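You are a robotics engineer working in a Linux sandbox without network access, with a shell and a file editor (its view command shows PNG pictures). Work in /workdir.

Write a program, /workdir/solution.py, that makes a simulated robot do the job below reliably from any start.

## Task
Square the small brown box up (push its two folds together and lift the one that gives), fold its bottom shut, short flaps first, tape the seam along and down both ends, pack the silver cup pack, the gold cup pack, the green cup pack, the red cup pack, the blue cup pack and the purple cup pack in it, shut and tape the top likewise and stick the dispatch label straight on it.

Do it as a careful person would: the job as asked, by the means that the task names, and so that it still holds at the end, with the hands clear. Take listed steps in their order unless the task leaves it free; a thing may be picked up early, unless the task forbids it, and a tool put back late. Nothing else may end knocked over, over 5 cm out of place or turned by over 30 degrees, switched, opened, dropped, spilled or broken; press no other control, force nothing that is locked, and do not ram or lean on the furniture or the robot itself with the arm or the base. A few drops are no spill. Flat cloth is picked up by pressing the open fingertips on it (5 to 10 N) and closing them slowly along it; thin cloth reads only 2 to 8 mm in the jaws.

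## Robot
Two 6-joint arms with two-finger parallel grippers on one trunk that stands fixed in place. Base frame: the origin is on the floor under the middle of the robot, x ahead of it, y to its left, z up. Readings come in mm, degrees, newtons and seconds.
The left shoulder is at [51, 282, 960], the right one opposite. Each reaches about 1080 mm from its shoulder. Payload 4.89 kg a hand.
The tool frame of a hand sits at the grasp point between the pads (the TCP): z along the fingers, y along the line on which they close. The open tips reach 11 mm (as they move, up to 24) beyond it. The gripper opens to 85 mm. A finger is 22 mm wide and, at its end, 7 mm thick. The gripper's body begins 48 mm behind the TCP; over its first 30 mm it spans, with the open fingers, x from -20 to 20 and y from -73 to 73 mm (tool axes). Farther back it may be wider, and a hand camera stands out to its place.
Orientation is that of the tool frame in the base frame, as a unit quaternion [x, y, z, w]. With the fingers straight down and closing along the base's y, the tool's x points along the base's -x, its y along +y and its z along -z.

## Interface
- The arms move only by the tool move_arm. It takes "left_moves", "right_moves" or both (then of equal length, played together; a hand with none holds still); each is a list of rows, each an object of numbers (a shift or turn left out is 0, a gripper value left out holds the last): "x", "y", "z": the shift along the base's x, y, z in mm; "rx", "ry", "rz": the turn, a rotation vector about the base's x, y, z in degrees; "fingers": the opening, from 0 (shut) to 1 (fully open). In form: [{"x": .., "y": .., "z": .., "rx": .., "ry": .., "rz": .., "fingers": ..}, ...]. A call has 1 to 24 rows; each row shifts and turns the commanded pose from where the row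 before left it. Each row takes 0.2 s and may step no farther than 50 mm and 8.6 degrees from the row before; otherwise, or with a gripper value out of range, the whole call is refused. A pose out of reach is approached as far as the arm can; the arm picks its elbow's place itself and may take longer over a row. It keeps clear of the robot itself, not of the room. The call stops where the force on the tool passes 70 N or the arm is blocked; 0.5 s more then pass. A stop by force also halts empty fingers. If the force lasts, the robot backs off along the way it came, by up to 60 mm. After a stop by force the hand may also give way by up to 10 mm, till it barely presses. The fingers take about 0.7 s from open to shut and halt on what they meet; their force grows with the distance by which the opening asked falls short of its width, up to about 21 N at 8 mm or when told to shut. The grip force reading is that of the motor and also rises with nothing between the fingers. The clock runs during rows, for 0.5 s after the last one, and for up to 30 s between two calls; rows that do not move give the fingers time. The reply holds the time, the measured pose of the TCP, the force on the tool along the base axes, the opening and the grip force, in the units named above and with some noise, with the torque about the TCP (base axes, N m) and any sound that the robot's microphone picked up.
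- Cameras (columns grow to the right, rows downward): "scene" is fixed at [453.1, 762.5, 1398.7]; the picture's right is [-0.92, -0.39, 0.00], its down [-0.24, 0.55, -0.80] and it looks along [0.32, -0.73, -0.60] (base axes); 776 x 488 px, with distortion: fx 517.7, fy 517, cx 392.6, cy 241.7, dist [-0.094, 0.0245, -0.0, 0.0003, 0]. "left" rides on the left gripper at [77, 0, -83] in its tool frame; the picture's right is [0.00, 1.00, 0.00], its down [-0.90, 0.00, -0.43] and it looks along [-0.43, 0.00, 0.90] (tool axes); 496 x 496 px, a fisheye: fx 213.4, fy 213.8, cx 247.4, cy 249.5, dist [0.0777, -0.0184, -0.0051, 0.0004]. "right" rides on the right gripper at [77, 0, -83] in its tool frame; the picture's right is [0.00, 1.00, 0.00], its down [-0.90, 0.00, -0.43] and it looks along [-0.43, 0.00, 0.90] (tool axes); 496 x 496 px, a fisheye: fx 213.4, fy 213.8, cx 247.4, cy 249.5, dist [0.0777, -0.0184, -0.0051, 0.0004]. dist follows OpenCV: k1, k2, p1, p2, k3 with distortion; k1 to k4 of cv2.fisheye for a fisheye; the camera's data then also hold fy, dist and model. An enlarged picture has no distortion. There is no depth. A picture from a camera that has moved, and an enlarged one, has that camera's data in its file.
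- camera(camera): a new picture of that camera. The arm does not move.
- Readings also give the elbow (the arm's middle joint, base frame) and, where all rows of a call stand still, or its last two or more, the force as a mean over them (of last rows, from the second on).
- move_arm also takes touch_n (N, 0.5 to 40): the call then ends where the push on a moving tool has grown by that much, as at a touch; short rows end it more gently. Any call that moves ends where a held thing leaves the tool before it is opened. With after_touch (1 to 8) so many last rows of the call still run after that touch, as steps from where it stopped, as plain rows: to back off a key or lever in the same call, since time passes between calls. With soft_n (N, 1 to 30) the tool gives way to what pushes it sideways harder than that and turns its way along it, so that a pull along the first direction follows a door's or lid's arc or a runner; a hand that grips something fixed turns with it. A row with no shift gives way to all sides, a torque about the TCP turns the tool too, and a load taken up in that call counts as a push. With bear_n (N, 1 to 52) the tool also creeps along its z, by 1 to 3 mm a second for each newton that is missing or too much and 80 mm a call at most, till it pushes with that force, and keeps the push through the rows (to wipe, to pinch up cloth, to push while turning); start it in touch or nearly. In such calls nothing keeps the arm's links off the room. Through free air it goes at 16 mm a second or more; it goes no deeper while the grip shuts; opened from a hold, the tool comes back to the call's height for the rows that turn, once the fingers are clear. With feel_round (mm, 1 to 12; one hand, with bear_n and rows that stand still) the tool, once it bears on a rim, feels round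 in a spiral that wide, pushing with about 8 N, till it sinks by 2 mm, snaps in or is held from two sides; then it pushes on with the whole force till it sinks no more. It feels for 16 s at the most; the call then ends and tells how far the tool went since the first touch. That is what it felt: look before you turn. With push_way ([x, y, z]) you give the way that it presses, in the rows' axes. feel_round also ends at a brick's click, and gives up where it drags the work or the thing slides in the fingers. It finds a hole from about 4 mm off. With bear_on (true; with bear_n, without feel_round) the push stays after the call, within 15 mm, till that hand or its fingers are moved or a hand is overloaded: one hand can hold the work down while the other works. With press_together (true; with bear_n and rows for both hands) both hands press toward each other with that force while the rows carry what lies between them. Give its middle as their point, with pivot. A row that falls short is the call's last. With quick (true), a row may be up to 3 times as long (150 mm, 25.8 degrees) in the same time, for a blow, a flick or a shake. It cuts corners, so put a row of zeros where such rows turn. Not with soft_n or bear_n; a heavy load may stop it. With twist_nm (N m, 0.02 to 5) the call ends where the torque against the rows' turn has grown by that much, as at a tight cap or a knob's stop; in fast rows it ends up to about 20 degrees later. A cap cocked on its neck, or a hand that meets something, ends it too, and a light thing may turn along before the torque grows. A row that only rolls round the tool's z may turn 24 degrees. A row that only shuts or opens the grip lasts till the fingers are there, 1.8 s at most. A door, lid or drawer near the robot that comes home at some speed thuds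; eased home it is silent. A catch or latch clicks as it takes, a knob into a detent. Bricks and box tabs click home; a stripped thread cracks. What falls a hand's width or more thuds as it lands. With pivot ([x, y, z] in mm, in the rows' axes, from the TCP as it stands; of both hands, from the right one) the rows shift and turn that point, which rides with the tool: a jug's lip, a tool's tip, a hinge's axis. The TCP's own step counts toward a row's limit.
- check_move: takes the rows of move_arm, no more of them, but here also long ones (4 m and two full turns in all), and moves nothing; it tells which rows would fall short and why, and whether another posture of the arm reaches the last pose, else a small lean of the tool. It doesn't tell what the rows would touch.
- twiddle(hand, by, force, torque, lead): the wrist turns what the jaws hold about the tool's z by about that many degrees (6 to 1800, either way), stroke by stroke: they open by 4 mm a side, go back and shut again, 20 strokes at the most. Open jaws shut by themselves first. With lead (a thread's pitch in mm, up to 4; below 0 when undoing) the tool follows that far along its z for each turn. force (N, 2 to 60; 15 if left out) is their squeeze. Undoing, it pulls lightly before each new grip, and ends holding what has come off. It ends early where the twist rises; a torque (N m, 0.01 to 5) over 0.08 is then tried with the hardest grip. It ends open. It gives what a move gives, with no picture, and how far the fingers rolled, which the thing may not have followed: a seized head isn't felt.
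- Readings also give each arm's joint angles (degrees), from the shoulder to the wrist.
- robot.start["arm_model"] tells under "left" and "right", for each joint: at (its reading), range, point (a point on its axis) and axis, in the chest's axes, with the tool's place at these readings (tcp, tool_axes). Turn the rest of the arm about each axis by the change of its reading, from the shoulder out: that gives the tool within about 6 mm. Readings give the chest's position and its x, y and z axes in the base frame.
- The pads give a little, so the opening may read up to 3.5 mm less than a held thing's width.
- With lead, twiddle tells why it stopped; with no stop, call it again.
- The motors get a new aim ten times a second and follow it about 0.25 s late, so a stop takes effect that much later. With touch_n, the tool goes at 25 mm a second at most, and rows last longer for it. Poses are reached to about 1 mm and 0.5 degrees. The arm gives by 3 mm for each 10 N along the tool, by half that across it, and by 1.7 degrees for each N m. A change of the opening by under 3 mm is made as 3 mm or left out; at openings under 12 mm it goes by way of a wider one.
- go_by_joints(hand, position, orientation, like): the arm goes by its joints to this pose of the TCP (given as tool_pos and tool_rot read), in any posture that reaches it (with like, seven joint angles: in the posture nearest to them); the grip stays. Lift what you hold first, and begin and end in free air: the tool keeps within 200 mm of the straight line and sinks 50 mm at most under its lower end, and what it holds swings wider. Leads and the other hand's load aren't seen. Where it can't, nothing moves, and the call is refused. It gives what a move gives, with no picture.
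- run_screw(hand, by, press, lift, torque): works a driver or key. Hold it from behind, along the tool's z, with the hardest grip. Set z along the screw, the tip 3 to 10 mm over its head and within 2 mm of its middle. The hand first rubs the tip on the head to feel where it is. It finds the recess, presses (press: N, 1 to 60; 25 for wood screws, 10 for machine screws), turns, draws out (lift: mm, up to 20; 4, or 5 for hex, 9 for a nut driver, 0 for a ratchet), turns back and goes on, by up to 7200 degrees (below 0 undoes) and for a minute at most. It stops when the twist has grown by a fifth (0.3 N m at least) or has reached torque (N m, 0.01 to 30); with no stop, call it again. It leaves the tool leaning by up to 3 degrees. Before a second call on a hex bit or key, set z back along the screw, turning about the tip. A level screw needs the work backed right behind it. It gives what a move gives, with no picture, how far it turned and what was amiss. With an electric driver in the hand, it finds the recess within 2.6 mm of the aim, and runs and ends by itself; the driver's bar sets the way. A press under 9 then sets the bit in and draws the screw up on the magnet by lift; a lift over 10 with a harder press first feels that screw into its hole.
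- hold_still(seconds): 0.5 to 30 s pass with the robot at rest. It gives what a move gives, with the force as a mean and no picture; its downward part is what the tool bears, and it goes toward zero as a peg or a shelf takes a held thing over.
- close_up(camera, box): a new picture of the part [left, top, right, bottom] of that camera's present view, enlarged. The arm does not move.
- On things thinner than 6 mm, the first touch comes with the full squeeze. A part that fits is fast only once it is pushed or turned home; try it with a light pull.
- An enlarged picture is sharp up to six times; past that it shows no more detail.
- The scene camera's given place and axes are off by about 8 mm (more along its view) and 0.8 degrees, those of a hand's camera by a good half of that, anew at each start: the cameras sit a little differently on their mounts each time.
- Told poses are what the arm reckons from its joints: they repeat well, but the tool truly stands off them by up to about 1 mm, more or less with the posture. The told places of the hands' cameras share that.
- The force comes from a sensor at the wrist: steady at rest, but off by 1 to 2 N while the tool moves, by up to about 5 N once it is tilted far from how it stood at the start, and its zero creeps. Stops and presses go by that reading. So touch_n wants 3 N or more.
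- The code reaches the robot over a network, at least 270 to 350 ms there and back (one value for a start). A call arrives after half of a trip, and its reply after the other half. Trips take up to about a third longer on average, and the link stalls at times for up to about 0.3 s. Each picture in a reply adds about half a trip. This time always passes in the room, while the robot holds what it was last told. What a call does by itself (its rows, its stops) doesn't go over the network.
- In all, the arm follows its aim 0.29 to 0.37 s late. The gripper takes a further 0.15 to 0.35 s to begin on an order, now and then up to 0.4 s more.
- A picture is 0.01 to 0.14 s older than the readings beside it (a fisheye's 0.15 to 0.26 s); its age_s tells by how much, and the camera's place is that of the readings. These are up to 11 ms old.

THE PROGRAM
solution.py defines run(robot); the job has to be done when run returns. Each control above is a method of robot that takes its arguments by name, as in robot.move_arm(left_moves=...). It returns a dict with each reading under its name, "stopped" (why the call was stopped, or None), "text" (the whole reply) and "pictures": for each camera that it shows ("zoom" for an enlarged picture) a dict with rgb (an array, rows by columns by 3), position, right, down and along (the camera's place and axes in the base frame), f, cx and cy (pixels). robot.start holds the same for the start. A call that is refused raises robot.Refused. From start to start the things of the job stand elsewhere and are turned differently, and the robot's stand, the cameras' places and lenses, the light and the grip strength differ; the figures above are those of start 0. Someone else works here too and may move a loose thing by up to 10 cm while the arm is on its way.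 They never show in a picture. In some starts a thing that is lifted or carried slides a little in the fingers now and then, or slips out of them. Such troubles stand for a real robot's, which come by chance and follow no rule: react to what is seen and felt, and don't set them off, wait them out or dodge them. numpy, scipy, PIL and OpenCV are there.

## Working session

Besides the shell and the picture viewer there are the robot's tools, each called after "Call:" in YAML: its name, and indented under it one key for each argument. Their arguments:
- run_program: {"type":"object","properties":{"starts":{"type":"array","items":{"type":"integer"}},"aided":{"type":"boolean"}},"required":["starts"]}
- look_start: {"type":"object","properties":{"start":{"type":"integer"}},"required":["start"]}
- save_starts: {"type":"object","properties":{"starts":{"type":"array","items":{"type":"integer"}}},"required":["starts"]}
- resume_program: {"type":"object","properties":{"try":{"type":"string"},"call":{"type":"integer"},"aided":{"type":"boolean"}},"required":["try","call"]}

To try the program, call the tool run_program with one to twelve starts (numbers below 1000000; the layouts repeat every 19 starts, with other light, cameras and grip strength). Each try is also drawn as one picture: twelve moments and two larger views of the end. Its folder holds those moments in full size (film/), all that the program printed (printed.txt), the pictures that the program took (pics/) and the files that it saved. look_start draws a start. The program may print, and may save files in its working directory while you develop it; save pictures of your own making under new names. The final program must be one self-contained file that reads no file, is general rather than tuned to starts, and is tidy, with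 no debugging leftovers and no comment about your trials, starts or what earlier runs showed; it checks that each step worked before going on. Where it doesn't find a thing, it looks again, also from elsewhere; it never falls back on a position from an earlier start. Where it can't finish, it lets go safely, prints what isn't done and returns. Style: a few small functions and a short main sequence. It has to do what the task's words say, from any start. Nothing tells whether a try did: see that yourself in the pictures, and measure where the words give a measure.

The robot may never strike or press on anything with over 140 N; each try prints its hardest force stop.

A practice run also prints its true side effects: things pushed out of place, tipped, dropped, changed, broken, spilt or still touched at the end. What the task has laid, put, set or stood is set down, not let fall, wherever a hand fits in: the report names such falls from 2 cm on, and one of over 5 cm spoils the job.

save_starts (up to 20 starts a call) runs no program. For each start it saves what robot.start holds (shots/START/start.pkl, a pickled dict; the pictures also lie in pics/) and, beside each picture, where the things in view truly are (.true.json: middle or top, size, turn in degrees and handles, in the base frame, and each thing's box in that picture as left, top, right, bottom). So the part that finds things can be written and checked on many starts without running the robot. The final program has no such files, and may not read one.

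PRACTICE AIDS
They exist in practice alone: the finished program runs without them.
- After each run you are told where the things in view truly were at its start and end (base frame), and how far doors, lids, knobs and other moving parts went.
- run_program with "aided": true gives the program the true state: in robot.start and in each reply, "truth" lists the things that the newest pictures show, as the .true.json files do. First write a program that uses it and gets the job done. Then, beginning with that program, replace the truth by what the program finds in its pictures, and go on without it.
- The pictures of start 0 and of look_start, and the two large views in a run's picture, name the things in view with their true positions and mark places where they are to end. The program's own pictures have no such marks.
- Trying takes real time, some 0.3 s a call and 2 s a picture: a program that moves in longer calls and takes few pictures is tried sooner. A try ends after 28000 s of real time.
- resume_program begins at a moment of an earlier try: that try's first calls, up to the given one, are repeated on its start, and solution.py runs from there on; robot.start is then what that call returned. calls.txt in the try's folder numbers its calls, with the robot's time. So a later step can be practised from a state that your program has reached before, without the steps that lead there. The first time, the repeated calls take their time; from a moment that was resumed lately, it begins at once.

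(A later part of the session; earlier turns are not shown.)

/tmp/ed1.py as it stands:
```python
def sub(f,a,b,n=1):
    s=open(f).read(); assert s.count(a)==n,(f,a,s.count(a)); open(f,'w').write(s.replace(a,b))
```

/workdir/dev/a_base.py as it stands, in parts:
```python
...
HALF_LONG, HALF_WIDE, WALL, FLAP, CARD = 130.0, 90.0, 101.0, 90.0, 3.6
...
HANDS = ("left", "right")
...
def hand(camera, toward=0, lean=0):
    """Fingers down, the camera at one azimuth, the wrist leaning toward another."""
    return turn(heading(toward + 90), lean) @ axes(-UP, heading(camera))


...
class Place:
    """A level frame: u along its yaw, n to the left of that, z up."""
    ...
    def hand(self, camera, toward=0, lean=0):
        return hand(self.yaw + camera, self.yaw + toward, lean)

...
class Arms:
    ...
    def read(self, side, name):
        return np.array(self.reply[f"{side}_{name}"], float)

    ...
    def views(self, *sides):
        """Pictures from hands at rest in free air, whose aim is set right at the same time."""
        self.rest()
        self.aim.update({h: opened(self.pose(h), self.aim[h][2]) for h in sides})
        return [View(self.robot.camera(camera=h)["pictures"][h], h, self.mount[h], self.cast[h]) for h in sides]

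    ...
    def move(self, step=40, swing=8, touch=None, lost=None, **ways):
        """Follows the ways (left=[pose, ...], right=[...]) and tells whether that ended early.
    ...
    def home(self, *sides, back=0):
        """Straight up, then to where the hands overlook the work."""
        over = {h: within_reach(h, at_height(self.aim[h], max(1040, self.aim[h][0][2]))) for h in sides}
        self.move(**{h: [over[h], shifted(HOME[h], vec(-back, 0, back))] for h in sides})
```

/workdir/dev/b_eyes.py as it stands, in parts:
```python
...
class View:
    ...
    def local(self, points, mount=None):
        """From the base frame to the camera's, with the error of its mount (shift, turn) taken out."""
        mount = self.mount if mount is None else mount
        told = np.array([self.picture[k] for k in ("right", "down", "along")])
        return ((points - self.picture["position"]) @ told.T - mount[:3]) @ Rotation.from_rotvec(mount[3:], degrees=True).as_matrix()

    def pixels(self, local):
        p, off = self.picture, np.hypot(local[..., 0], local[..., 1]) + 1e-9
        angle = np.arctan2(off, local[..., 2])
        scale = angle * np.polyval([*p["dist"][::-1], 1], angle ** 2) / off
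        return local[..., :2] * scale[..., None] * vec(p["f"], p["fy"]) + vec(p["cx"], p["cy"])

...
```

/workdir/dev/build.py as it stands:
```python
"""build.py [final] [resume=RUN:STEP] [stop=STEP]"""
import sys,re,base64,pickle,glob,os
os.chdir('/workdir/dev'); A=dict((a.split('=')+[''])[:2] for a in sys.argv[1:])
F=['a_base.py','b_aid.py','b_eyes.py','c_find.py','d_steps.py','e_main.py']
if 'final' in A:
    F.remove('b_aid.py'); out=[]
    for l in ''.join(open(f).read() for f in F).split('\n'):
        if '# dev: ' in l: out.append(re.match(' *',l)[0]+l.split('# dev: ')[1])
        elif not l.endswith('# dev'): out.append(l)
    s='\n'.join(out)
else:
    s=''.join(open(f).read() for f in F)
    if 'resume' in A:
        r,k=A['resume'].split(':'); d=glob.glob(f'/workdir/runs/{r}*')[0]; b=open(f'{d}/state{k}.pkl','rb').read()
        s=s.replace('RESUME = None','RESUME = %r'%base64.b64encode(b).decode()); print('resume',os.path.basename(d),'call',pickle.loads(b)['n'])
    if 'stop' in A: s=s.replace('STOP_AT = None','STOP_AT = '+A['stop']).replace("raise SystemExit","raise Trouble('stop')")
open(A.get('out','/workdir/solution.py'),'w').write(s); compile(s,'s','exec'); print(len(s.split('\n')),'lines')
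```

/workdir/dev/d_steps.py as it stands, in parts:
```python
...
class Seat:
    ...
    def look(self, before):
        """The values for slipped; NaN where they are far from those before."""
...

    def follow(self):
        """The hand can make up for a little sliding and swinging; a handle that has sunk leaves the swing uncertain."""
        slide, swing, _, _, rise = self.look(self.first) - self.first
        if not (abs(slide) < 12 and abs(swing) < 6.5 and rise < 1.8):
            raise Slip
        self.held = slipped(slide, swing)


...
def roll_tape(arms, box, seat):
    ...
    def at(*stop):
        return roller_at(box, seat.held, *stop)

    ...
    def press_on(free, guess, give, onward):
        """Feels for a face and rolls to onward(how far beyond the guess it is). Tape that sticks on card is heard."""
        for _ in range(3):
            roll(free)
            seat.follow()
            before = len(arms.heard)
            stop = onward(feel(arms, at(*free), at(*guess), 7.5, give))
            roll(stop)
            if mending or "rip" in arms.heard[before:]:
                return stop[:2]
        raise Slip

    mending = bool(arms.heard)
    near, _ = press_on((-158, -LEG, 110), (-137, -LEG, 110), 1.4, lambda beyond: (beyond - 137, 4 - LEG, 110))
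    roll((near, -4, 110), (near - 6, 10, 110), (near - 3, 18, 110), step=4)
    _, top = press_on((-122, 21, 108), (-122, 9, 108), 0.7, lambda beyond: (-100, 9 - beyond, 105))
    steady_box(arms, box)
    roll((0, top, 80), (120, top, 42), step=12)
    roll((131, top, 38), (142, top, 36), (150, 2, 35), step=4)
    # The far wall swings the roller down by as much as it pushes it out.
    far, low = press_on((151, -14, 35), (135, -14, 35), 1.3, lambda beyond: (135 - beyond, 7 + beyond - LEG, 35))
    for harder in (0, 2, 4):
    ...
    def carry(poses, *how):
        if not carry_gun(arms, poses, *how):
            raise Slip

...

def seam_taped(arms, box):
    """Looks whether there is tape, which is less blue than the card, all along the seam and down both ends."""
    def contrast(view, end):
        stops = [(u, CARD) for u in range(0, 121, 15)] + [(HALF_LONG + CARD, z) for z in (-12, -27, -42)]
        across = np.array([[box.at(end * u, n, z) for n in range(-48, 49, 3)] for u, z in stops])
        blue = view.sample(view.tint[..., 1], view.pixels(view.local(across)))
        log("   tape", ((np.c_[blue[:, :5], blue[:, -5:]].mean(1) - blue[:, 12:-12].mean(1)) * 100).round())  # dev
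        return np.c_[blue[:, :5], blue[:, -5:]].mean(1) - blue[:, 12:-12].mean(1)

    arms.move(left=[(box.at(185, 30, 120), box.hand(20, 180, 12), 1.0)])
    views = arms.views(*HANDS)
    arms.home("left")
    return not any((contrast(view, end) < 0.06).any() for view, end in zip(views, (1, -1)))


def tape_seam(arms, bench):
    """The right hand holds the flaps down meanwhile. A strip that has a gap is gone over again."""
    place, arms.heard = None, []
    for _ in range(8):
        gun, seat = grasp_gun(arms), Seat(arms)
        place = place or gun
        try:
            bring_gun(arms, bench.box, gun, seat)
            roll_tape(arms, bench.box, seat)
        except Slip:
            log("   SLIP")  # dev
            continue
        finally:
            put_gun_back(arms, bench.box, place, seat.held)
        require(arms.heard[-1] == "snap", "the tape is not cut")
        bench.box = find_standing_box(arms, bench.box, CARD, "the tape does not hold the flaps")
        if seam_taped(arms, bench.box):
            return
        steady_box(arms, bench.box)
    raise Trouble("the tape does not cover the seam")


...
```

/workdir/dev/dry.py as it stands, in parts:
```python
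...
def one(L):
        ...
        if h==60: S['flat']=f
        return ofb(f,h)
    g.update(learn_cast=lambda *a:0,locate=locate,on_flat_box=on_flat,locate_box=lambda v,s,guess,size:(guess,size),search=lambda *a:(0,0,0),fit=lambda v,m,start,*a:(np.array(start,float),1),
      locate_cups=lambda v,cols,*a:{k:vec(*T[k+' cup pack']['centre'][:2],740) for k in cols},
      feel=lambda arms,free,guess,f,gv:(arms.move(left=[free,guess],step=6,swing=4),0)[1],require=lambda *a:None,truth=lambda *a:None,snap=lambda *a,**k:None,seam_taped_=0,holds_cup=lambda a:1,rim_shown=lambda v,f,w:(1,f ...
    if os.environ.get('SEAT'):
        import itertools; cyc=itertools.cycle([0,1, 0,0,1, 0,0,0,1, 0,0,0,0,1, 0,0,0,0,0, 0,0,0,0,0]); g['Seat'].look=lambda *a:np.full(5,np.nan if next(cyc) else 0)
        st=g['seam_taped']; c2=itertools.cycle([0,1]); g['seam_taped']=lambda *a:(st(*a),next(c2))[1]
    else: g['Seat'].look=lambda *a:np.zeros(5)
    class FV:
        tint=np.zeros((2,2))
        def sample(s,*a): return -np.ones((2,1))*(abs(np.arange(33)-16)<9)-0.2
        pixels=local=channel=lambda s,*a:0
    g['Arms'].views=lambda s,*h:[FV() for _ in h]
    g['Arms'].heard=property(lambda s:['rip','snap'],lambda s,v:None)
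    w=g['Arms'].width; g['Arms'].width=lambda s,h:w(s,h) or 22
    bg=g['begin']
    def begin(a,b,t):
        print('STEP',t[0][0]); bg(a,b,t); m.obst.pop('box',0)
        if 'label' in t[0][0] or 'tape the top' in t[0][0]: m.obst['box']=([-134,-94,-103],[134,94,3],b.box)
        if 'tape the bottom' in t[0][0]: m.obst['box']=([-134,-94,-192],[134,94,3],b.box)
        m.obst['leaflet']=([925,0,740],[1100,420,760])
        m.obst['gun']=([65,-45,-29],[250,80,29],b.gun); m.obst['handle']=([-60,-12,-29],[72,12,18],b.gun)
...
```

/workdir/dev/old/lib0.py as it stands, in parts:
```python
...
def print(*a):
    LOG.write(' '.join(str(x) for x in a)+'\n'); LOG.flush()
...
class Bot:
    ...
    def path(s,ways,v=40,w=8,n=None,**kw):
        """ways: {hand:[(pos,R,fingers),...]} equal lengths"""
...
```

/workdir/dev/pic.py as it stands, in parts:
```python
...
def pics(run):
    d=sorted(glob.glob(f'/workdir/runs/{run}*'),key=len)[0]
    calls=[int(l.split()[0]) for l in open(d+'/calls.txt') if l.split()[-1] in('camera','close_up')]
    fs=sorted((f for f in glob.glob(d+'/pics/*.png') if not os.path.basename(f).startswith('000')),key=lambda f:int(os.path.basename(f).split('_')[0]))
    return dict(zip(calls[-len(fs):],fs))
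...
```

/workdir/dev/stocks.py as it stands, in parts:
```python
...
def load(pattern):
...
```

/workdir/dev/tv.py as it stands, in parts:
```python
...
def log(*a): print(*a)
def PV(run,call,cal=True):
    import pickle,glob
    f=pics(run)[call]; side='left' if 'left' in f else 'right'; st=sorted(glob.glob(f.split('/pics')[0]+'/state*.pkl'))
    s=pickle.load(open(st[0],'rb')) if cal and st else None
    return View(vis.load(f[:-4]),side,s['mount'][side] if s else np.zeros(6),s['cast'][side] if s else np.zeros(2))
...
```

View /tmp/m.png

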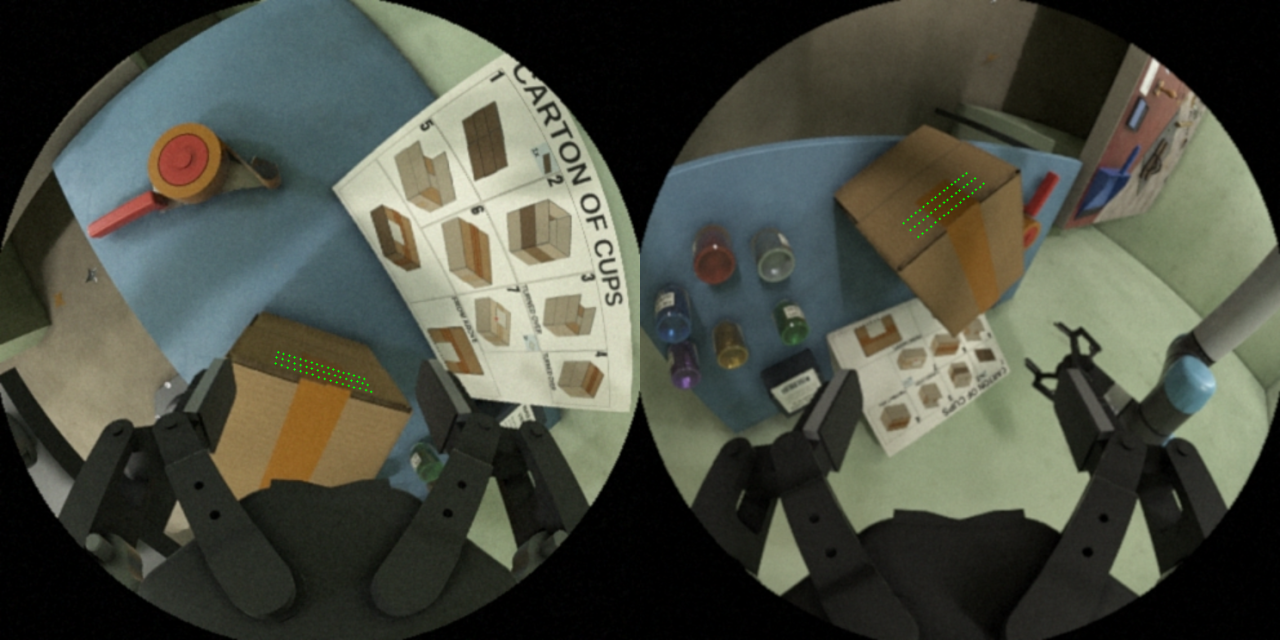

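```bash
cd /workdir/dev; cp d_steps.py old/d_steps_078.py; cat > /tmp/e2.py <<'E'
exec(open('/tmp/ed1.py').read())
f='/workdir/dev/d_steps.py'
sub(f,'''            if mending or "rip" in arms.heard[before:]:''','''            if "rip" in arms.heard[before:]:''')
sub(f,'''    mending = bool(arms.heard)
''','')
sub(f,'''    def follow(self):
        """The hand can make up for a little sliding and swinging; a handle that has sunk leaves the swing uncertain."""
        slide, swing, _, _, rise = self.look(self.first) - self.first
        if not (abs(slide) < 12 and abs(swing) < 6.5 and rise < 1.8):
            raise Slip
''','''    def follow(self, most):
        """The hand makes up for a swing of so many degrees, and for twice as many mm of sliding.

        A handle that has sunk in the jaws leaves the swing uncertain."""
        slide, swing, _, _, rise = self.look(self.first) - self.first
        if not (abs(swing) < most and abs(slide) < 2 * most and rise < 1.8):
            raise Slip
''')
sub(f,'''            seat.follow()
            before''','''            seat.follow(9)
            before''')
sub(f,'''    seat.follow()
    carry(''','''    seat.follow(6)
    carry(''')
s=open(f).read(); a=s.index('def seam_taped'); b=s.index('def tape_seam')
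s=s[:a]+'''def seam_taped(arms, box):
    """Looks whether there is tape, which is less blue than the card, all along the seam and down both ends."""
    def taped(view, stops):
        across = np.array([[box.at(u, n, z) for n in range(-48, 49, 3)] for u, z in stops])
        blue = view.sample(view.tint[..., 1], view.pixels(view.local(across)))
        contrast = np.c_[blue[:, :5], blue[:, -5:]].mean(1) - blue[:, 12:-12].mean(1)
        log("   tape", (contrast * 100).round())  # dev
        return not (contrast < 0.06).any()

    far, near = ([(end * (HALF_LONG + CARD), z) for z in (-12, -27, -42)] for end in (1, -1))
    arms.move(left=[(box.at(195, 20, 45), box.hand(20, 20, 10), 1.0)])
    left, right = arms.views(*HANDS)
    arms.home("left")
    return taped(left, far) and taped(right, near + [(u, CARD) for u in range(-120, 121, 15)])


'''+s[b:]
open(f,'w').write(s)
E
python3 /tmp/e2.py; python3 build.py
cat > /tmp/t2.py <<'E'
import sys; sys.path.insert(0,'/workdir/dev')
from tv import *
import pickle,glob
for d in sorted(glob.glob('/workdir/runs/071_*')+glob.glob('/workdir/runs/069_*')):
    run=d.split('/')[-1]
    for step in (4,8):
        try: st=pickle.load(open(f'{d}/state{step}.pkl','rb'))
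        except FileNotFoundError: continue
        box=Place(*st['box']); P=pics(run); calls=[c for c in P if c<=st['n']][-2:]
        v={x.side:x for x in [PV(run,c) for c in calls]}['right']
        stops=[(-133.6,z) for z in (-42,-27,-12)]+[(u,CARD) for u in range(-120,121,15)]
        across = np.array([[box.at(u, n, z) for n in range(-48, 49, 3)] for u, z in stops])
        blue = v.sample(v.tint[..., 1], v.pixels(v.local(across)))
        c=100*(np.c_[blue[:, :5], blue[:, -5:]].mean(1) - blue[:, 12:-12].mean(1))
        print(run[:3],run[9:],step,'leg',c[:3].round().astype(int),'top min %.0f max %.0f'%(c[3:].min(),c[3:].max()), c[3:].round().astype(int) if c[3:].min()<15 else '')
E
./py /tmp/t2.py
```

```text
1640 lines
069 1082 4 leg [57 58 59] top min 14 max 34 [34 33 32 31 30 31 29 28 27 26 25 25 25 23 22 23 14]
069 1082 8 leg [50 53 53] top min 34 max 38 
069 1092 4 leg [56 57 59] top min 21 max 38 
069 1092 8 leg [50 53 54] top min 36 max 45 
069 1097 4 leg [57 58 58] top min 17 max 31 
069 1097 8 leg [43 48 52] top min 34 max 37 
069 110 4 leg [56 58 56] top min 15 max 34 [34 33 31 30 29 28 27 26 24 23 23 23 22 22 20 23 15]
069 110 8 leg [52 53 57] top min 27 max 40 
069 111 4 leg [57 56 59] top min 21 max 32 
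069 111 8 leg [43 50 51] top min 32 max 38 
069 112 4 leg [54 58 54] top min 18 max 33 
069 112 8 leg [42 50 50] top min 33 max 37 
069 113 4 leg [58 59 60] top min 22 max 37 
069 113 8 leg [52 53 55] top min 37 max 42 
069 114 4 leg [56 56 56] top min 23 max 33 
069 114 8 leg [48 52 53] top min 32 max 39 
069 115 4 leg [59 59 58] top min 20 max 35 
069 115 8 leg [52 51 51] top min 33 max 39 
069 116 4 leg [59 58 60] top min 13 max 39 [39 35 34 33 33 33 31 32 30 30 29 29 27 25 24 24 13]
069 116 8 leg [51 54 57] top min 25 max 45 
069 117 4 leg [64 65 64] top min 21 max 33 
069 117 8 leg [48 53 54] top min 36 max 40 
071 118 4 leg [58 55 61] top min 18 max 33 
071 118 8 leg [53 55 54] top min 33 max 42 
071 120 4 leg [61 63 64] top min 17 max 33 
071 120 8 leg [48 50 55] top min 35 max 40 
071 121 4 leg [54 54 54] top min 25 max 37 
071 121 8 leg [45 47 55] top min 35 max 43 
071 122 4 leg [54 53 50] top min 21 max 33 
071 122 8 leg [45 52 53] top min 33 max 40 
071 123 4 leg [58 57 59] top min 17 max 34 
071 123 8 leg [50 51 56] top min 35 max 39 
071 124 4 leg [62 60 58] top min 18 max 35 
071 124 8 leg [51 54 57] top min 33 max 37 
071 125 4 leg [60 61 61] top min 18 max 33 
071 125 8 leg [47 49 53] top min 34 max 38 
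071 126 4 leg [58 58 59] top min 20 max 30 
071 126 8 leg [47 49 52] top min 34 max 37 
071 127 4 leg [48 49 49] top min 17 max 31 
071 127 8 leg [21 50 53] top min -0 max 40 [ 1  1  0  0  0 26 39 40 39 38 38 37 36 36 36 37 40]
071 128 4 leg [56 57 54] top min 15 max 33 
071 128 8 leg [44 50 48] top min 33 max 39 
```

```bash
cd /workdir/dev; cat > /tmp/e3.py <<'E'
exec(open('/tmp/ed1.py').read())
f='/workdir/dev/d_steps.py'
sub(f,'''    far, near = ([(end * (HALF_LONG + CARD), z) for z in (-12, -27, -42)] for end in (1, -1))
''','''    far, near = ([(end * 120, CARD)] + [(end * (HALF_LONG + CARD), z) for z in (-12, -27, -42)] for end in (1, -1))
''')
sub(f,'range(-120, 121, 15)])','range(-105, 106, 15)])')
f='/workdir/dev/dry.py'
sub(f,"""    else: g['Seat'].look=lambda *a:np.zeros(5)
""","""    elif os.environ.get('SW'):
        sl,sw=map(float,os.environ['SW'].split(','))
        def look(s,b):
            s.k=getattr(s,'k',0)+1
            return np.r_[sl,sw,0,0,0]*(0 if s.k==1 else 0.65 if s.k==2 else 1)
        g['Seat'].look=look
    else: g['Seat'].look=lambda *a:np.zeros(5)
""")
E
python3 /tmp/e3.py; python3 build.py; export OMP_NUM_THREADS=1; time ./py dry.py 0 5 | cut -c1-250; for s in -17,-8.9 17,8.9 0,8.9 17,-8.9; do echo SW $s; SW=$s ./py dry.py 3 7 | cut -c1-200; done
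```

```text
1640 lines
layout 0 t=707 gun(710, 603, -31) 
Stopped, because the tape does not cover the seam. Not done: tape the bottom, turn the box over, pack the cup packs, fold the top shut, tape the top, stick the label on.
layout 5 t=688 gun(721, 541, -12) 
Stopped, because the tape does not cover the seam. Not done: tape the bottom, turn the box over, pack the cup packs, fold the top shut, tape the top, stick the label on.
SW -17,-8.9
layout 3 t=691 gun(734, 580, -12) 
Stopped, because the tape does not cover the seam. Not done: tape the bottom, turn the box over, pack the cup packs, fold the top shut, tape the top, stick the label on.
layout 7 t=691 gun(734, 580, -12) 
Stopped, because the tape does not cover the seam. Not done: tape the bottom, turn the box over, pack the cup packs, fold the top shut, tape the top, stick the label on.
SW 17,8.9
layout 3 t=692 gun(734, 580, -12) 
Stopped, because the tape does not cover the seam. Not done: tape the bottom, turn the box over, pack the cup packs, fold the top shut, tape the top, stick the label on.
layout 7 t=693 gun(734, 580, -12) 
Stopped, because the tape does not cover the seam. Not done: tape the bottom, turn the box over, pack the cup packs, fold the top shut, tape the top, stick the label on.
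SW 0,8.9
layout 3 t=691 gun(734, 580, -12) 
Stopped, because the tape does not cover the seam. Not done: tape the bottom, turn the box over, pack the cup packs, fold the top shut, tape the top, stick the label on.
layout 7 t=691 gun(734, 580, -12) 
Stopped, because the tape does not cover the seam. Not done: tape the bottom, turn the box over, pack the cup packs, fold the top shut, tape the top, stick the label on.
SW 17,-8.9
layout 3 t=692 gun(734, 580, -12) 
Stopped, because the tape does not cover the seam. Not done: tape the bottom, turn the box over, pack the cup packs, fold the top shut, tape the top, stick the label on.
layout 7 t=693 gun(734, 580, -12) 
Stopped, because the tape does not cover the seam. Not done: tape the bottom, turn the box over, pack the cup packs, fold the top shut, tape the top, stick the label on.
real	0m8.016s
user	0m14.942s
sys	0m0.067s
```

```bash
cd /workdir/dev; cat > /tmp/e3.py <<'E'
exec(open('/tmp/ed1.py').read())
f='/workdir/dev/dry.py'
sub(f,"""g['Arms'].heard=property(lambda s:['rip','snap'],lambda s,v:None)""","""HL=[]; g['Arms'].heard=property(lambda s:(HL.extend(['rip','snap']),list(HL))[1],lambda s,v:None)""")
E
python3 /tmp/e3.py; export OMP_NUM_THREADS=1; time ./py dry.py 0 5 | cut -c1-250; for s in -17,-8.9 17,8.9 0,8.9 17,-8.9; do echo SW $s; SW=$s ./py dry.py 3 9 | cut -c1-200 | grep -v ^layout; done; echo SEAT; SEAT=1 ./py dry.py 2 4 | cut -c1-200
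```

```text
layout 0 t=777 gun(710, 603, -31) (325,10) (60,185,20)7.5 (235,15) (60,155,100)3.2 (125,15) (60,245,20)5.5 (325,10) (30,185,20)7.1 (235,15) (60,155,20)8.5 (95,15) (60,245,20)5.5
layout 5 t=770 gun(721, 541, -12) (295,10) (60,185,20)7.5 (265,15) (0,185,20)6.4 (95,15) (60,245,20)5.5 (325,10) (60,185,20)7.5 (265,15) (60,155,20)8.5 (95,15) (60,245,20)5.5
SW -17,-8.9
   [tape the bottom] 91 l p[ 943  329 1079] q[-18  77   2  31  26 115] step6 s5=0.43 e2..33 SHORT 25 clear 55 Rpalm/box
   [tape the bottom] 92 l p[ 943  330 1063] q[-18  77   2  34  26 115] step1 s5=0.43 e2..2 SHORT 23 clear 55 Rpalm/box
   [tape the bottom] 93 l p[ 930  321 1063] q[-17  67  11  45  26 115] step9 s5=0.43 e2..11 SHORT 37 clear 55 Rpalm/box
   [tape the bottom] 91 l p[ 943  329 1079] q[-18  77   2  31  26 115] step6 s5=0.43 e2..33 SHORT 25 clear 55 Rpalm/box
   [tape the bottom] 92 l p[ 943  330 1063] q[-18  77   2  34  26 115] step1 s5=0.43 e2..2 SHORT 23 clear 55 Rpalm/box
   [tape the bottom] 93 l p[ 930  321 1063] q[-17  67  11  45  26 115] step9 s5=0.43 e2..11 SHORT 37 clear 55 Rpalm/box
SW 17,8.9
SW 0,8.9
SW 17,-8.9
SEAT
layout 2 t=1458 gun(668, 660, -10) (295,10) (60,185,100)2.2 (265,15) (30,155,20)7.7 (215,15) (60,185,100)2.2 (325,10) (-30,185,20)5.4 (265,15) (60,155,20)8.5 (95,15) (60,245,20)5.5
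layout 4 t=1456 gun(732, 601, -10) (295,10) (60,185,100)2.2 (265,15) (60,155,20)8.5 (155,15) (60,245,20)5.5 (325,10) (60,185,20)7.5 (265,15) (60,155,20)8.5 (95,15) (60,245,20)5.5
real	0m16.533s
user	0m32.052s
sys	0m0.103s
```

```bash
cd /workdir/dev; cat > /tmp/t3.py <<'E'
import os; os.chdir('/tmp')
g={}; exec(open('/workdir/solution.py').read(),g); import numpy as np
for z in (932,843):
  box=g['Place'](705,150,z,36); print('z',z)
  for sl in (-18,-12,-9,-6,0,6,12,18):
    print(sl,[int(max(np.linalg.norm(g['to_shoulder']('left',g['roller_at'](box,g['slipped'](sl,sw),*st))) for st in ((151,-14,35),(150,2,35),(135,-33,35),(142,9,36)))-908) for sw in (-9,-7,-5,0,5,9)])
E
python3 /tmp/t3.py; grep -h "^   seat" /workdir/runs/0[67]*/log.txt | awk '{gsub(/\[|\]/," "); if ($2<-4||$2>4||$3>4.5||$3<-4) print $2,$3,$6, $(NF)}' | sort -n | uniq | head -50
```

```text
z 932
-18 [0, -8, -15, -35, -55, -71]
-12 [-5, -13, -21, -40, -60, -76]
-9 [-7, -15, -23, -43, -63, -79]
-6 [-10, -18, -26, -45, -65, -81]
0 [-15, -23, -31, -50, -70, -86]
6 [-20, -28, -36, -55, -75, -91]
12 [-25, -33, -41, -60, -80, -96]
18 [-30, -38, -45, -65, -85, -101]
z 843
-18 [-16, -23, -31, -50, -69, -85]
-12 [-20, -28, -36, -55, -74, -89]
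-9 [-23, -31, -38, -57, -77, -92]
-6 [-25, -33, -41, -60, -79, -94]
0 [-30, -38, -45, -64, -84, -99]
6 [-35, -42, -50, -69, -88, -103]
12 [-39, -47, -55, -74, -93, -108]
18 [-44, -52, -59, -79, -98, -113]
-9.2 -6.7 -3.7 -6.5
-9. -7. -3.6 -6.7
-8.7 -6.6 -3.9 -6.6
-8.1 -6.7 -0.9 -5.6
-7.3 -5.7 -2.8 -6.2
-7.2 -5.9 -2.5 -5.3
-7.1 1.9 0.25 -1.5
-6.5 -4.8 -1.2 -3.3
-5.6 -0.4 0.93 0.6
-5.4 -1.3 0.83 -0.8
-5.4 -4.5 0.8 -4.5
-5.1 -1.7 0.39 -1.2
-5.1 -6.8 0.69 -5.8
-5. -0.5 0.9 -0.6
-4.8 -1.3 0.45 -0.5
-4.8 2.7 -2.8 2.0
-4.6 -3.4 0.83 -4.2
-4.6 0.4 0.9 1.8
-4.5 -0.3 0.87 0.2
-4.3 -0.8 -1.5 -0.1
-4.3 -1.1 0.54 -0.2
-4.3 -1.2 0.59 -0.5
-4.3 -3.5 0.93 -4.2
-4.2 -0.3 0.85 0.6
-4.2 -0.9 0.58 -0.4
-4. -5.6 0.1 -12.7
-3.9 -4.5 -1.9 -11.7
-0. 7. 0.3 4.7
0.5 4.7 0.91 3.4
1. 7.7 2.4 5.6
2.9 7.3 2.8 4.6
5.4 -1.4 0.87 0.0
```

```bash
cd /workdir/dev; export OMP_NUM_THREADS=1; for s in -9,-7 -12,-7 -12,-8 -6,-8.9 0,-8.9 -17,-5 -12,-6 -9,-5; do echo SW $s $(SW=$s ./py dry.py 3 | grep -o "SHORT [0-9]*\|e[0-9]*\.\.[0-9]*" | tr '\n' ' '); done; grep -n " 9[0-4] l\|^9[0-4] l" /tmp/mock3/calls.txt | cut -c1-150; cat kin.py | head -45
```

```text
SW -9,-7
SW -12,-7 e2..39 SHORT 17
SW -12,-8 e2..37 SHORT 143 e2..16 SHORT 153 e2..20 SHORT 5
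SW -6,-8.9 e2..37 SHORT 93 e2..2 SHORT 30 e2..21 SHORT 30
SW 0,-8.9
SW -17,-5
SW -12,-6
SW -9,-5
94:90 l p[ 898  297 1097] q[-16  48  46  75  24 124] step5 s5=0.40 e46..94 clear 55 Rpalm/box
95:91 l p[ 937  325 1074] q[-18  62  21  53  22 118] step2 s5=0.38 e21..44 clear 55 Rpalm/box
96:92 l p[ 938  326 1058] q[-18  62  23  56  22 118] step1 s5=0.38 e22..23 clear 55 Rpalm/box
97:93 l p[ 925  317 1058] q[-17  58  32  61  22 119] step3 s5=0.38 e23..32 clear 55 Rpalm/box
98:94 l p[ 925  317 1039] q[-17  58  35  63  22 119] step1 s5=0.38 e33..35 clear 55 Rpalm/box
import numpy as np,pickle
from scipy.spatial.transform import Rotation as Rot
M=pickle.load(open('/workdir/shots/0/start.pkl','rb'))['arm_model']
IDX=[0,1,3,4,5,6]
def rv(a,t):
    K=np.array([[0,-a[2],a[1]],[a[2],0,-a[0]],[-a[1],a[0],0]]); return np.eye(3)+np.sin(t)*K+(1-np.cos(t))*K@K
class Arm:
    def __init__(s,h):
        m=M[h]; s.h=h
        s.at=np.array(m['at'])[IDX]; s.P=np.array(m['point'])[IDX]+[0,0,960]; s.Ax=np.array(m['axis'])[IDX]; s.Ax/=np.linalg.norm(s.Ax,axis=1)[:,None]
        s.rng=np.array(m['range'])[IDX]; s.tcp=np.array(m['tcp'])+[0,0,960]; s.R0=Rot.from_matrix(np.array(m['tool_axes']).T).as_matrix()
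    def fk(s,q):
        R=np.eye(3);t=np.zeros(3);P=[];Ax=[]
        for i in range(6):
            P.append(R@s.P[i]+t);Ax.append(R@s.Ax[i])
            r=rv(s.Ax[i],np.radians(q[i]-s.at[i])); t=t+R@(s.P[i]-r@s.P[i]); R=R@r
        return R@s.tcp+t,R@s.R0,np.array(P),np.array(Ax)
    def ik(s,p,R,q0,it=60,clip=True):
        q=np.array(q0,float)
        for _ in range(it):
            pp,RR,P,Ax=s.fk(q)
            e=np.r_[(p-pp)/300,Rot.from_matrix(R@RR.T).as_rotvec()]
            if np.linalg.norm(e)<1e-4: break
            J=np.r_[np.cross(Ax,pp-P).T/300,Ax.T]
            d=np.linalg.solve(J.T@J+1e-4*np.eye(6),J.T@e); d*=min(1,0.3/np.abs(d).max())
            q+=np.degrees(d)
            if clip: q=np.clip(q,s.rng[:,0],s.rng[:,1])
        return q,np.linalg.norm(e)*300
    def allik(s,p,R,n=40):
        rs=np.random.RandomState(0); out=[]
        for _ in range(n):
            q,e=s.ik(p,R,rs.uniform(s.rng[:,0],s.rng[:,1]))
            if e<1 and not any(np.abs(q-o).max()<2 for o in out): out.append(q)
        return out
ARM={h:Arm(h) for h in('left','right')}
if __name__=='__main__':
    np.set_printoptions(precision=1,suppress=True)
    print(ARM['left'].fk([-25.3,9.3,87.9,97.1,89.8,-25.3])[:3])
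    print(ARM['right'].fk([1,54.9,25.2,80.1,90,1])[:3])
```

```bash
cd /workdir/dev; cat > /tmp/e4.py <<'E'
exec(open('/tmp/ed1.py').read())
f='/workdir/dev/d_steps.py'
sub(f,'''        """The hand makes up for a swing of so many degrees, and for twice as many mm of sliding.

        A handle that has sunk in the jaws leaves the swing uncertain."""
''','''        """The hand makes up for a swing of so many degrees; a slide of 4 mm costs as much reach as one degree.

        A handle that has sunk in the jaws leaves the swing uncertain."""
''')
sub(f,'abs(swing) < most and abs(slide) < 2 * most and rise < 1.8','abs(swing + slide / 4) < most and abs(slide) < 2 * most and rise < 1.8')
E
python3 /tmp/e4.py; python3 build.py; export OMP_NUM_THREADS=1; for s in -9,-6.7 -12,-5.9 -6,-7.4 0,-8.9 -17,-4.7 17,4.7 17,-13 -17,13; do echo SW $s $(SW=$s ./py dry.py 3 | grep -o "SHORT [0-9]*\|e[0-9]*\.\.[0-9]*\|Stopped.*" | tr '\n' ' '); done; ./py dry.py | grep -v ^layout | cut -c1-200
```

```text
1640 lines
SW -9,-6.7
SW -12,-5.9
SW -6,-7.4
SW 0,-8.9
SW -17,-4.7
SW 17,4.7
SW 17,-13 e2..37 SHORT 84 e2..2 SHORT 77 e2..21 SHORT 20
SW -17,13 e60..69 e60..60 e60..64 e64..65 e65..73 e63..72 e63..63 e63..66 e66..66 e66..76
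   [square the box up] 30 l p[715 351 766] q[ -20   44   95  120   49 -117] step2 s5=0.76 e95..96 r p[715 121 913] q[ 27  49  56 112  77 -63] step1 s5=0.97 e54..56 clear -17 Lcam/gun
   [square the box up] 31 r p[715 -81 885] q[ 17  39  75 114  90 -73] step5 s5=0.99 e46..75 clear -17 Lcam/gun
   [square the box up] 32 l p[715 371 866] q[ -22   35   92  107   50 -119] step5 s5=0.76 e92..94 r p[715 -96 955] q[ 16  35  72 107  90 -74] step3 s5=1.00 e72..74 clear -7 Lcam/gun
```

```bash
cd /workdir/dev; export OMP_NUM_THREADS=1; ./py dry.py | grep -B1 "Lcam/gun" | grep ^layout | cut -c1-60; cat guns.json; ls /workdir/runs | grep "^036"
```

```text
layout 8 t=772 gun(662, 527, -8) (325,10) (30,185,20)7.1 (26
036_start38
036_start40
036_start42
036_start46
036_start48
036_start50
036_start51
036_start53cat: guns.json: No such file or directory
```

Call:
run_program:
  starts: [106,119,127,129,130,131,132,133,134,135,136,137]
  aided: true

```text
start 106: the program ran to its end; ended at 1075 s after 513 calls; force stops 0; side effects: none; picture: runs/079_start106/film.png
truly, at the start (base frame, mm): small brown box middle [728.0, 224.0, 742.0], turned -85.0 degrees; silver cup pack middle [700.0, -181.0, 774.0], turned -50.0 degrees; small brown box inside top [684.0, 220.0, 833.0], turned -85.0 degrees; gold cup pack middle [794.0, -181.0, 774.0], turned -104.0 degrees; green cup pack middle [787.0, -273.0, 774.0], turned -151.0 degrees; red cup pack middle [695.0, -271.0, 774.0], turned 6.0 degrees; blue cup pack middle [876.0, -214.0, 774.0], turned -175.0 degrees; purple cup pack middle [886.0, -288.0, 774.0], turned -176.0 degrees; dispatch label middle [1004.0, -177.0, 815.0], turned -69.0 degrees; small brown box left bottom flap middle [632.0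, 256.0, 749.0], turned to 0.0 degrees (shut 90.0, open 0.0); small brown box front bottom flap middle [632.0, 216.0, 742.0], turned to 0.0 degrees (shut 90.0, open 0.0); small brown box left wall middle [724.0, 264.0, 749.0], turned to 2.0 degrees (shut 90.0, open 0.0); small brown box back bottom flap middle [648.0, 37.0, 752.0], turned to 0.0 degrees (shut 90.0, open 0.0); small brown box right bottom flap middle [656.0, -3.0, 745.0], turned to -0.0 degrees (shut 90.0, open 0.0); small brown box back wall middle [744.0, 45.0, 752.0], turned to 178.0 degrees (shut 90.0, open 0.0); small brown box left top flap middle [816.0, 273.0, 749.0], turned to 0.0 degrees (shut 90.0, open 0.0)
truly, at the end (base frame, mm): small brown box middle [655.0, 223.0, 792.0], turned 37.0 degrees; dispatch label middle [682.0, 175.0, 845.0], turned -54.0 degrees; small brown box left top flap middle [641.0, 97.0, 839.0], turned to 89.9 degrees (shut 90.0, open 0.0); small brown box front top flap middle [682.0, 186.0, 843.0], turned to 90.2 degrees (shut 90.0, open 0.0); small brown box left wall middle [604.0, 70.0, 792.0], turned to 90.1 degrees (shut 90.0, open 0.0); small brown box back top flap middle [737.0, 112.0, 843.0], turned to 90.2 degrees (shut 90.0, open 0.0); small brown box right top flap middle [779.0, 201.0, 836.0], turned to 93.6 degrees (shut 90.0, open 0.0); small brown box back wall middle [764.0, 75.0, 792.0], turned to 89.9 degrees (shut 90.0, open 0.0); small brown box right wall middle [815.0, 228.0, 792.0], turned to 90.1 degrees (shut 90.0, open 0.0); red tape gun middle [858.0, 518.0, 769.0], turned -25.0 degrees
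truly, parts that move: small brown box left bottom flap turns from 90 (shut) to 0 (open) degrees: 0 at the start, -3.3 to 156.1 on the way, 90.1 at the end; small brown box front bottom flap turns from 90 (shut) to 0 (open) degrees: 0 at the start, 0 to 90.5 on the way, 90 at the end; small brown box left wall turns from 90 (shut) to 0 (open) degrees: 2 at the start, 2 to 135 on the way, 90.1 at the end; small brown box back bottom flap turns from 90 (shut) to 0 (open) degrees: 0 at the start, 0 to 90.5 on the way, 90 at the end; small brown box right bottom flap turns from 90 (shut) to 0 (open) degrees: -0 at the start, -0.4 to 156.9 on the way, 89.9 at the end; small brown box back wall turns from 90 (shut) to 0 (open) degrees: 178 at the start, 45 to 178 on the way, 89.9 at the end; small brown box left top flap turns from 90 (shut) to 0 (open) degrees: 0 at the start, 0 to 104.8 on the way, 89.9 at the end; small brown box back top flap turns from 90 (shut) to 0 (open) degrees: 0 at the start, -0.4 to 90.3 on the way, 90.2 at the end

start 119: the program ran to its end; ended at 1988 s after 928 calls; force stops 0; side effects: none; picture: runs/079_start119/film.png
truly, at the start (base frame, mm): small brown box middle [752.0, 251.0, 742.0], turned -90.0 degrees; silver cup pack middle [703.0, -103.0, 774.0], turned -166.0 degrees; small brown box inside top [707.0, 251.0, 833.0], turned -90.0 degrees; gold cup pack middle [838.0, -208.0, 774.0], turned 6.0 degrees; green cup pack middle [844.0, -101.0, 774.0], turned -126.0 degrees; red cup pack middle [675.0, -177.0, 774.0], turned -2.0 degrees; blue cup pack middle [740.0, -262.0, 774.0], turned -75.0 degrees; purple cup pack middle [838.0, -293.0, 774.0], turned -32.0 degrees; dispatch label middle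 [1008.0, -129.0, 815.0], turned -85.0 degrees; small brown box front bottom flap middle [655.0, 250.0, 742.0], turned to 0.0 degrees (shut 90.0, open 0.0); small brown box left bottom flap middle [659.0, 290.0, 749.0], turned to 0.0 degrees (shut 90.0, open 0.0); small brown box back bottom flap middle [657.0, 70.0, 752.0], turned to 0.0 degrees (shut 90.0, open 0.0); small brown box left wall middle [751.0, 291.0, 749.0], turned to 2.0 degrees (shut 90.0, open 0.0); small brown box back wall middle [753.0, 71.0, 752.0], turned to 178.0 degrees (shut 90.0, open 0.0); small brown box left top flap middle [844.0, 292.0, 749.0], turned to 0.0 degrees (shut 90.0, open 0.0); small brown box front top flap middle [848.0, 252.0, 742.0], turned to 0.0 degrees (shut 90.0, open 0.0)
truly, at the end (base frame, mm): small brown box middle [654.0, 222.0, 792.0], turned 37.0 degrees; dispatch label middle [685.0, 178.0, 845.0], turned -54.0 degrees; small brown box left top flap middle [640.0, 97.0, 839.0], turned to 89.8 degrees (shut 90.0, open 0.0); small brown box front top flap middle [682.0, 185.0, 843.0], turned to 90.0 degrees (shut 90.0, open 0.0); small brown box left wall middle [603.0, 69.0, 792.0], turned to 90.2 degrees (shut 90.0, open 0.0); small brown box back top flap middle [736.0, 111.0, 843.0], turned to 90.1 degrees (shut 90.0, open 0.0); small brown box right top flap middle [778.0, 200.0, 837.0], turned to 92.2 degrees (shut 90.0, open 0.0); small brown box back wall middle [763.0, 74.0, 792.0], turned to 89.8 degrees (shut 90.0, open 0.0); red tape gun middle [760.0, 538.0, 769.0], turned -16.0 degrees; small brown box right wall middle [815.0, 227.0, 792.0], turned to 90.2 degrees (shut 90.0, open 0.0)
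truly, parts that move: small brown box front bottom flap turns from 90 (shut) to 0 (open) degrees: 0 at the start, 0 to 90.5 on the way, 90 at the end; small brown box left bottom flap turns from 90 (shut) to 0 (open) degrees: 0 at the start, -2.6 to 155.9 on the way, 90 at the end; small brown box back bottom flap turns from 90 (shut) to 0 (open) degrees: 0 at the start, 0 to 90.5 on the way, 90 at the end; small brown box left wall turns from 90 (shut) to 0 (open) degrees: 2 at the start, 2 to 135 on the way, 90.2 at the end; small brown box back wall turns from 90 (shut) to 0 (open) degrees: 178 at the start, 45 to 178 on the way, 89.8 at the end; small brown box left top flap turns from 90 (shut) to 0 (open) degrees: 0 at the start, 0 to 104.2 on the way, 89.8 at the end; small brown box front top flap turns from 90 (shut) to 0 (open) degrees: 0 at the start, 0 to 90.4 on the way, 90 at the end; small brown box back top flap turns from 90 (shut) to 0 (open) degrees: 0 at the start, -0.2 to 90.3 on the way, 90.1 at the end

start 127: the program ran to its end; ended at 343 s after 158 calls; force stops 0; side effects: none; picture: runs/079_start127/film.png
truly, at the start (base frame, mm): small brown box middle [811.0, 254.0, 742.0], turned -101.0 degrees; silver cup pack middle [647.0, -120.0, 774.0], turned -156.0 degrees; small brown box inside top [767.0, 263.0, 833.0], turned -101.0 degrees; gold cup pack middle [787.0, -117.0, 774.0], turned 142.0 degrees; green cup pack middle [882.0, -278.0, 774.0], turned -168.0 degrees; red cup pack middle [679.0, -233.0, 774.0], turned -51.0 degrees; blue cup pack middle [773.0, -232.0, 774.0], turned -74.0 degrees; purple cup pack middle [945.0, -40.0, 774.0], turned 83.0 degrees; dispatch label middle [993.0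, -183.0, 815.0], turned -79.0 degrees; small brown box back bottom flap middle [683.0, 95.0, 752.0], turned to 0.0 degrees (shut 90.0, open 0.0); small brown box front bottom flap middle [716.0, 272.0, 742.0], turned to 0.0 degrees (shut 90.0, open 0.0); small brown box left bottom flap middle [727.0, 311.0, 749.0], turned to 0.0 degrees (shut 90.0, open 0.0); small brown box back wall middle [777.0, 78.0, 752.0], turned to 178.0 degrees (shut 90.0, open 0.0); small brown box left wall middle [818.0, 294.0, 749.0], turned to 2.0 degrees (shut 90.0, open 0.0); small brown box back top flap middle [872.0, 60.0, 752.0], turned to 0.0 degrees (shut 90.0, open 0.0); small brown box front top flap middle [905.0, 236.0, 742.0], turned to 0.0 degrees (shut 90.0, open 0.0)
truly, at the end (base frame, mm): small brown box middle [650.0, 219.0, 881.0], turned -142.0 degrees; silver cup pack middle [647.0, -120.0, 774.0], turned -156.0 degrees; small brown box inside top [706.0, 147.0, 926.0], turned -142.0 degrees; gold cup pack middle [787.0, -117.0, 774.0], turned 142.0 degrees; green cup pack middle [882.0, -278.0, 774.0], turned -168.0 degrees; red cup pack middle [679.0, -233.0, 774.0], turned -51.0 degrees; blue cup pack middle [773.0, -232.0, 774.0], turned -74.0 degrees; purple cup pack middle [945.0, -40.0, 774.0], turned 83.0 degrees; dispatch label middle [993.0, -183.0, 815.0], turned -79.0 degrees; small brown box right bottom flap middle [640.0, 95.0, 926.0], turned to 92.8 degrees (shut 90.0, open 0.0); small brown box right wall middle [604.0, 66.0, 881.0], turned to 90.9 degrees (shut 90.0, open 0.0); small brown box front bottom flap middle [672.0, 190.0, 959.0], turned to 53.5 degrees (shut 90.0, open 0.0); small brown box back bottom flap middle [743.0, 106.0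, 959.0], turned to 53.6 degrees (shut 90.0, open 0.0); small brown box left bottom flap middle [776.0, 201.0, 925.0], turned to 93.6 degrees (shut 90.0, open 0.0); small brown box back wall middle [766.0, 77.0, 881.0], turned to 89.1 degrees (shut 90.0, open 0.0); small brown box right top flap middle [604.0, 66.0, 789.0], turned to -0.0 degrees (shut 90.0, open 0.0)
truly, parts that move: small brown box back bottom flap turns from 90 (shut) to 0 (open) degrees: 0 at the start, 0 to 90.4 on the way, 53.6 at the end; small brown box front bottom flap turns from 90 (shut) to 0 (open) degrees: 0 at the start, 0 to 90.4 on the way, 53.5 at the end; small brown box left bottom flap turns from 90 (shut) to 0 (open) degrees: 0 at the start, -2 to 156 on the way, 93.6 at the end; small brown box back wall turns from 90 (shut) to 0 (open) degrees: 178 at the start, 45 to 178 on the way, 89.1 at the end; small brown box left wall turns from 90 (shut) to 0 (open) degrees: 2 at the start, 2 to 135 on the way, 91.5 at the end; small brown box back top flap turns from 90 (shut) to 0 (open) degrees: 0 at the start, 0 to 0 on the way, 0 at the end; small brown box front top flap turns from 90 (shut) to 0 (open) degrees: 0 at the start, 0 to 0.5 on the way, 0.5 at the end; small brown box right bottom flap turns from 90 (shut) to 0 (open) degrees: -0 at the start, -0.8 to 154.9 on the way, 92.8 at the end
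Stopped, because the tape gun is not to be seen. Not done: tape the bottom, turn the box over, pack the cup packs, fold the top shut, tape the top, stick the label on.

start 129: the program ran to its end; ended at 1051 s after 505 calls; force stops 0; side effects: none; picture: runs/079_start129/film.png
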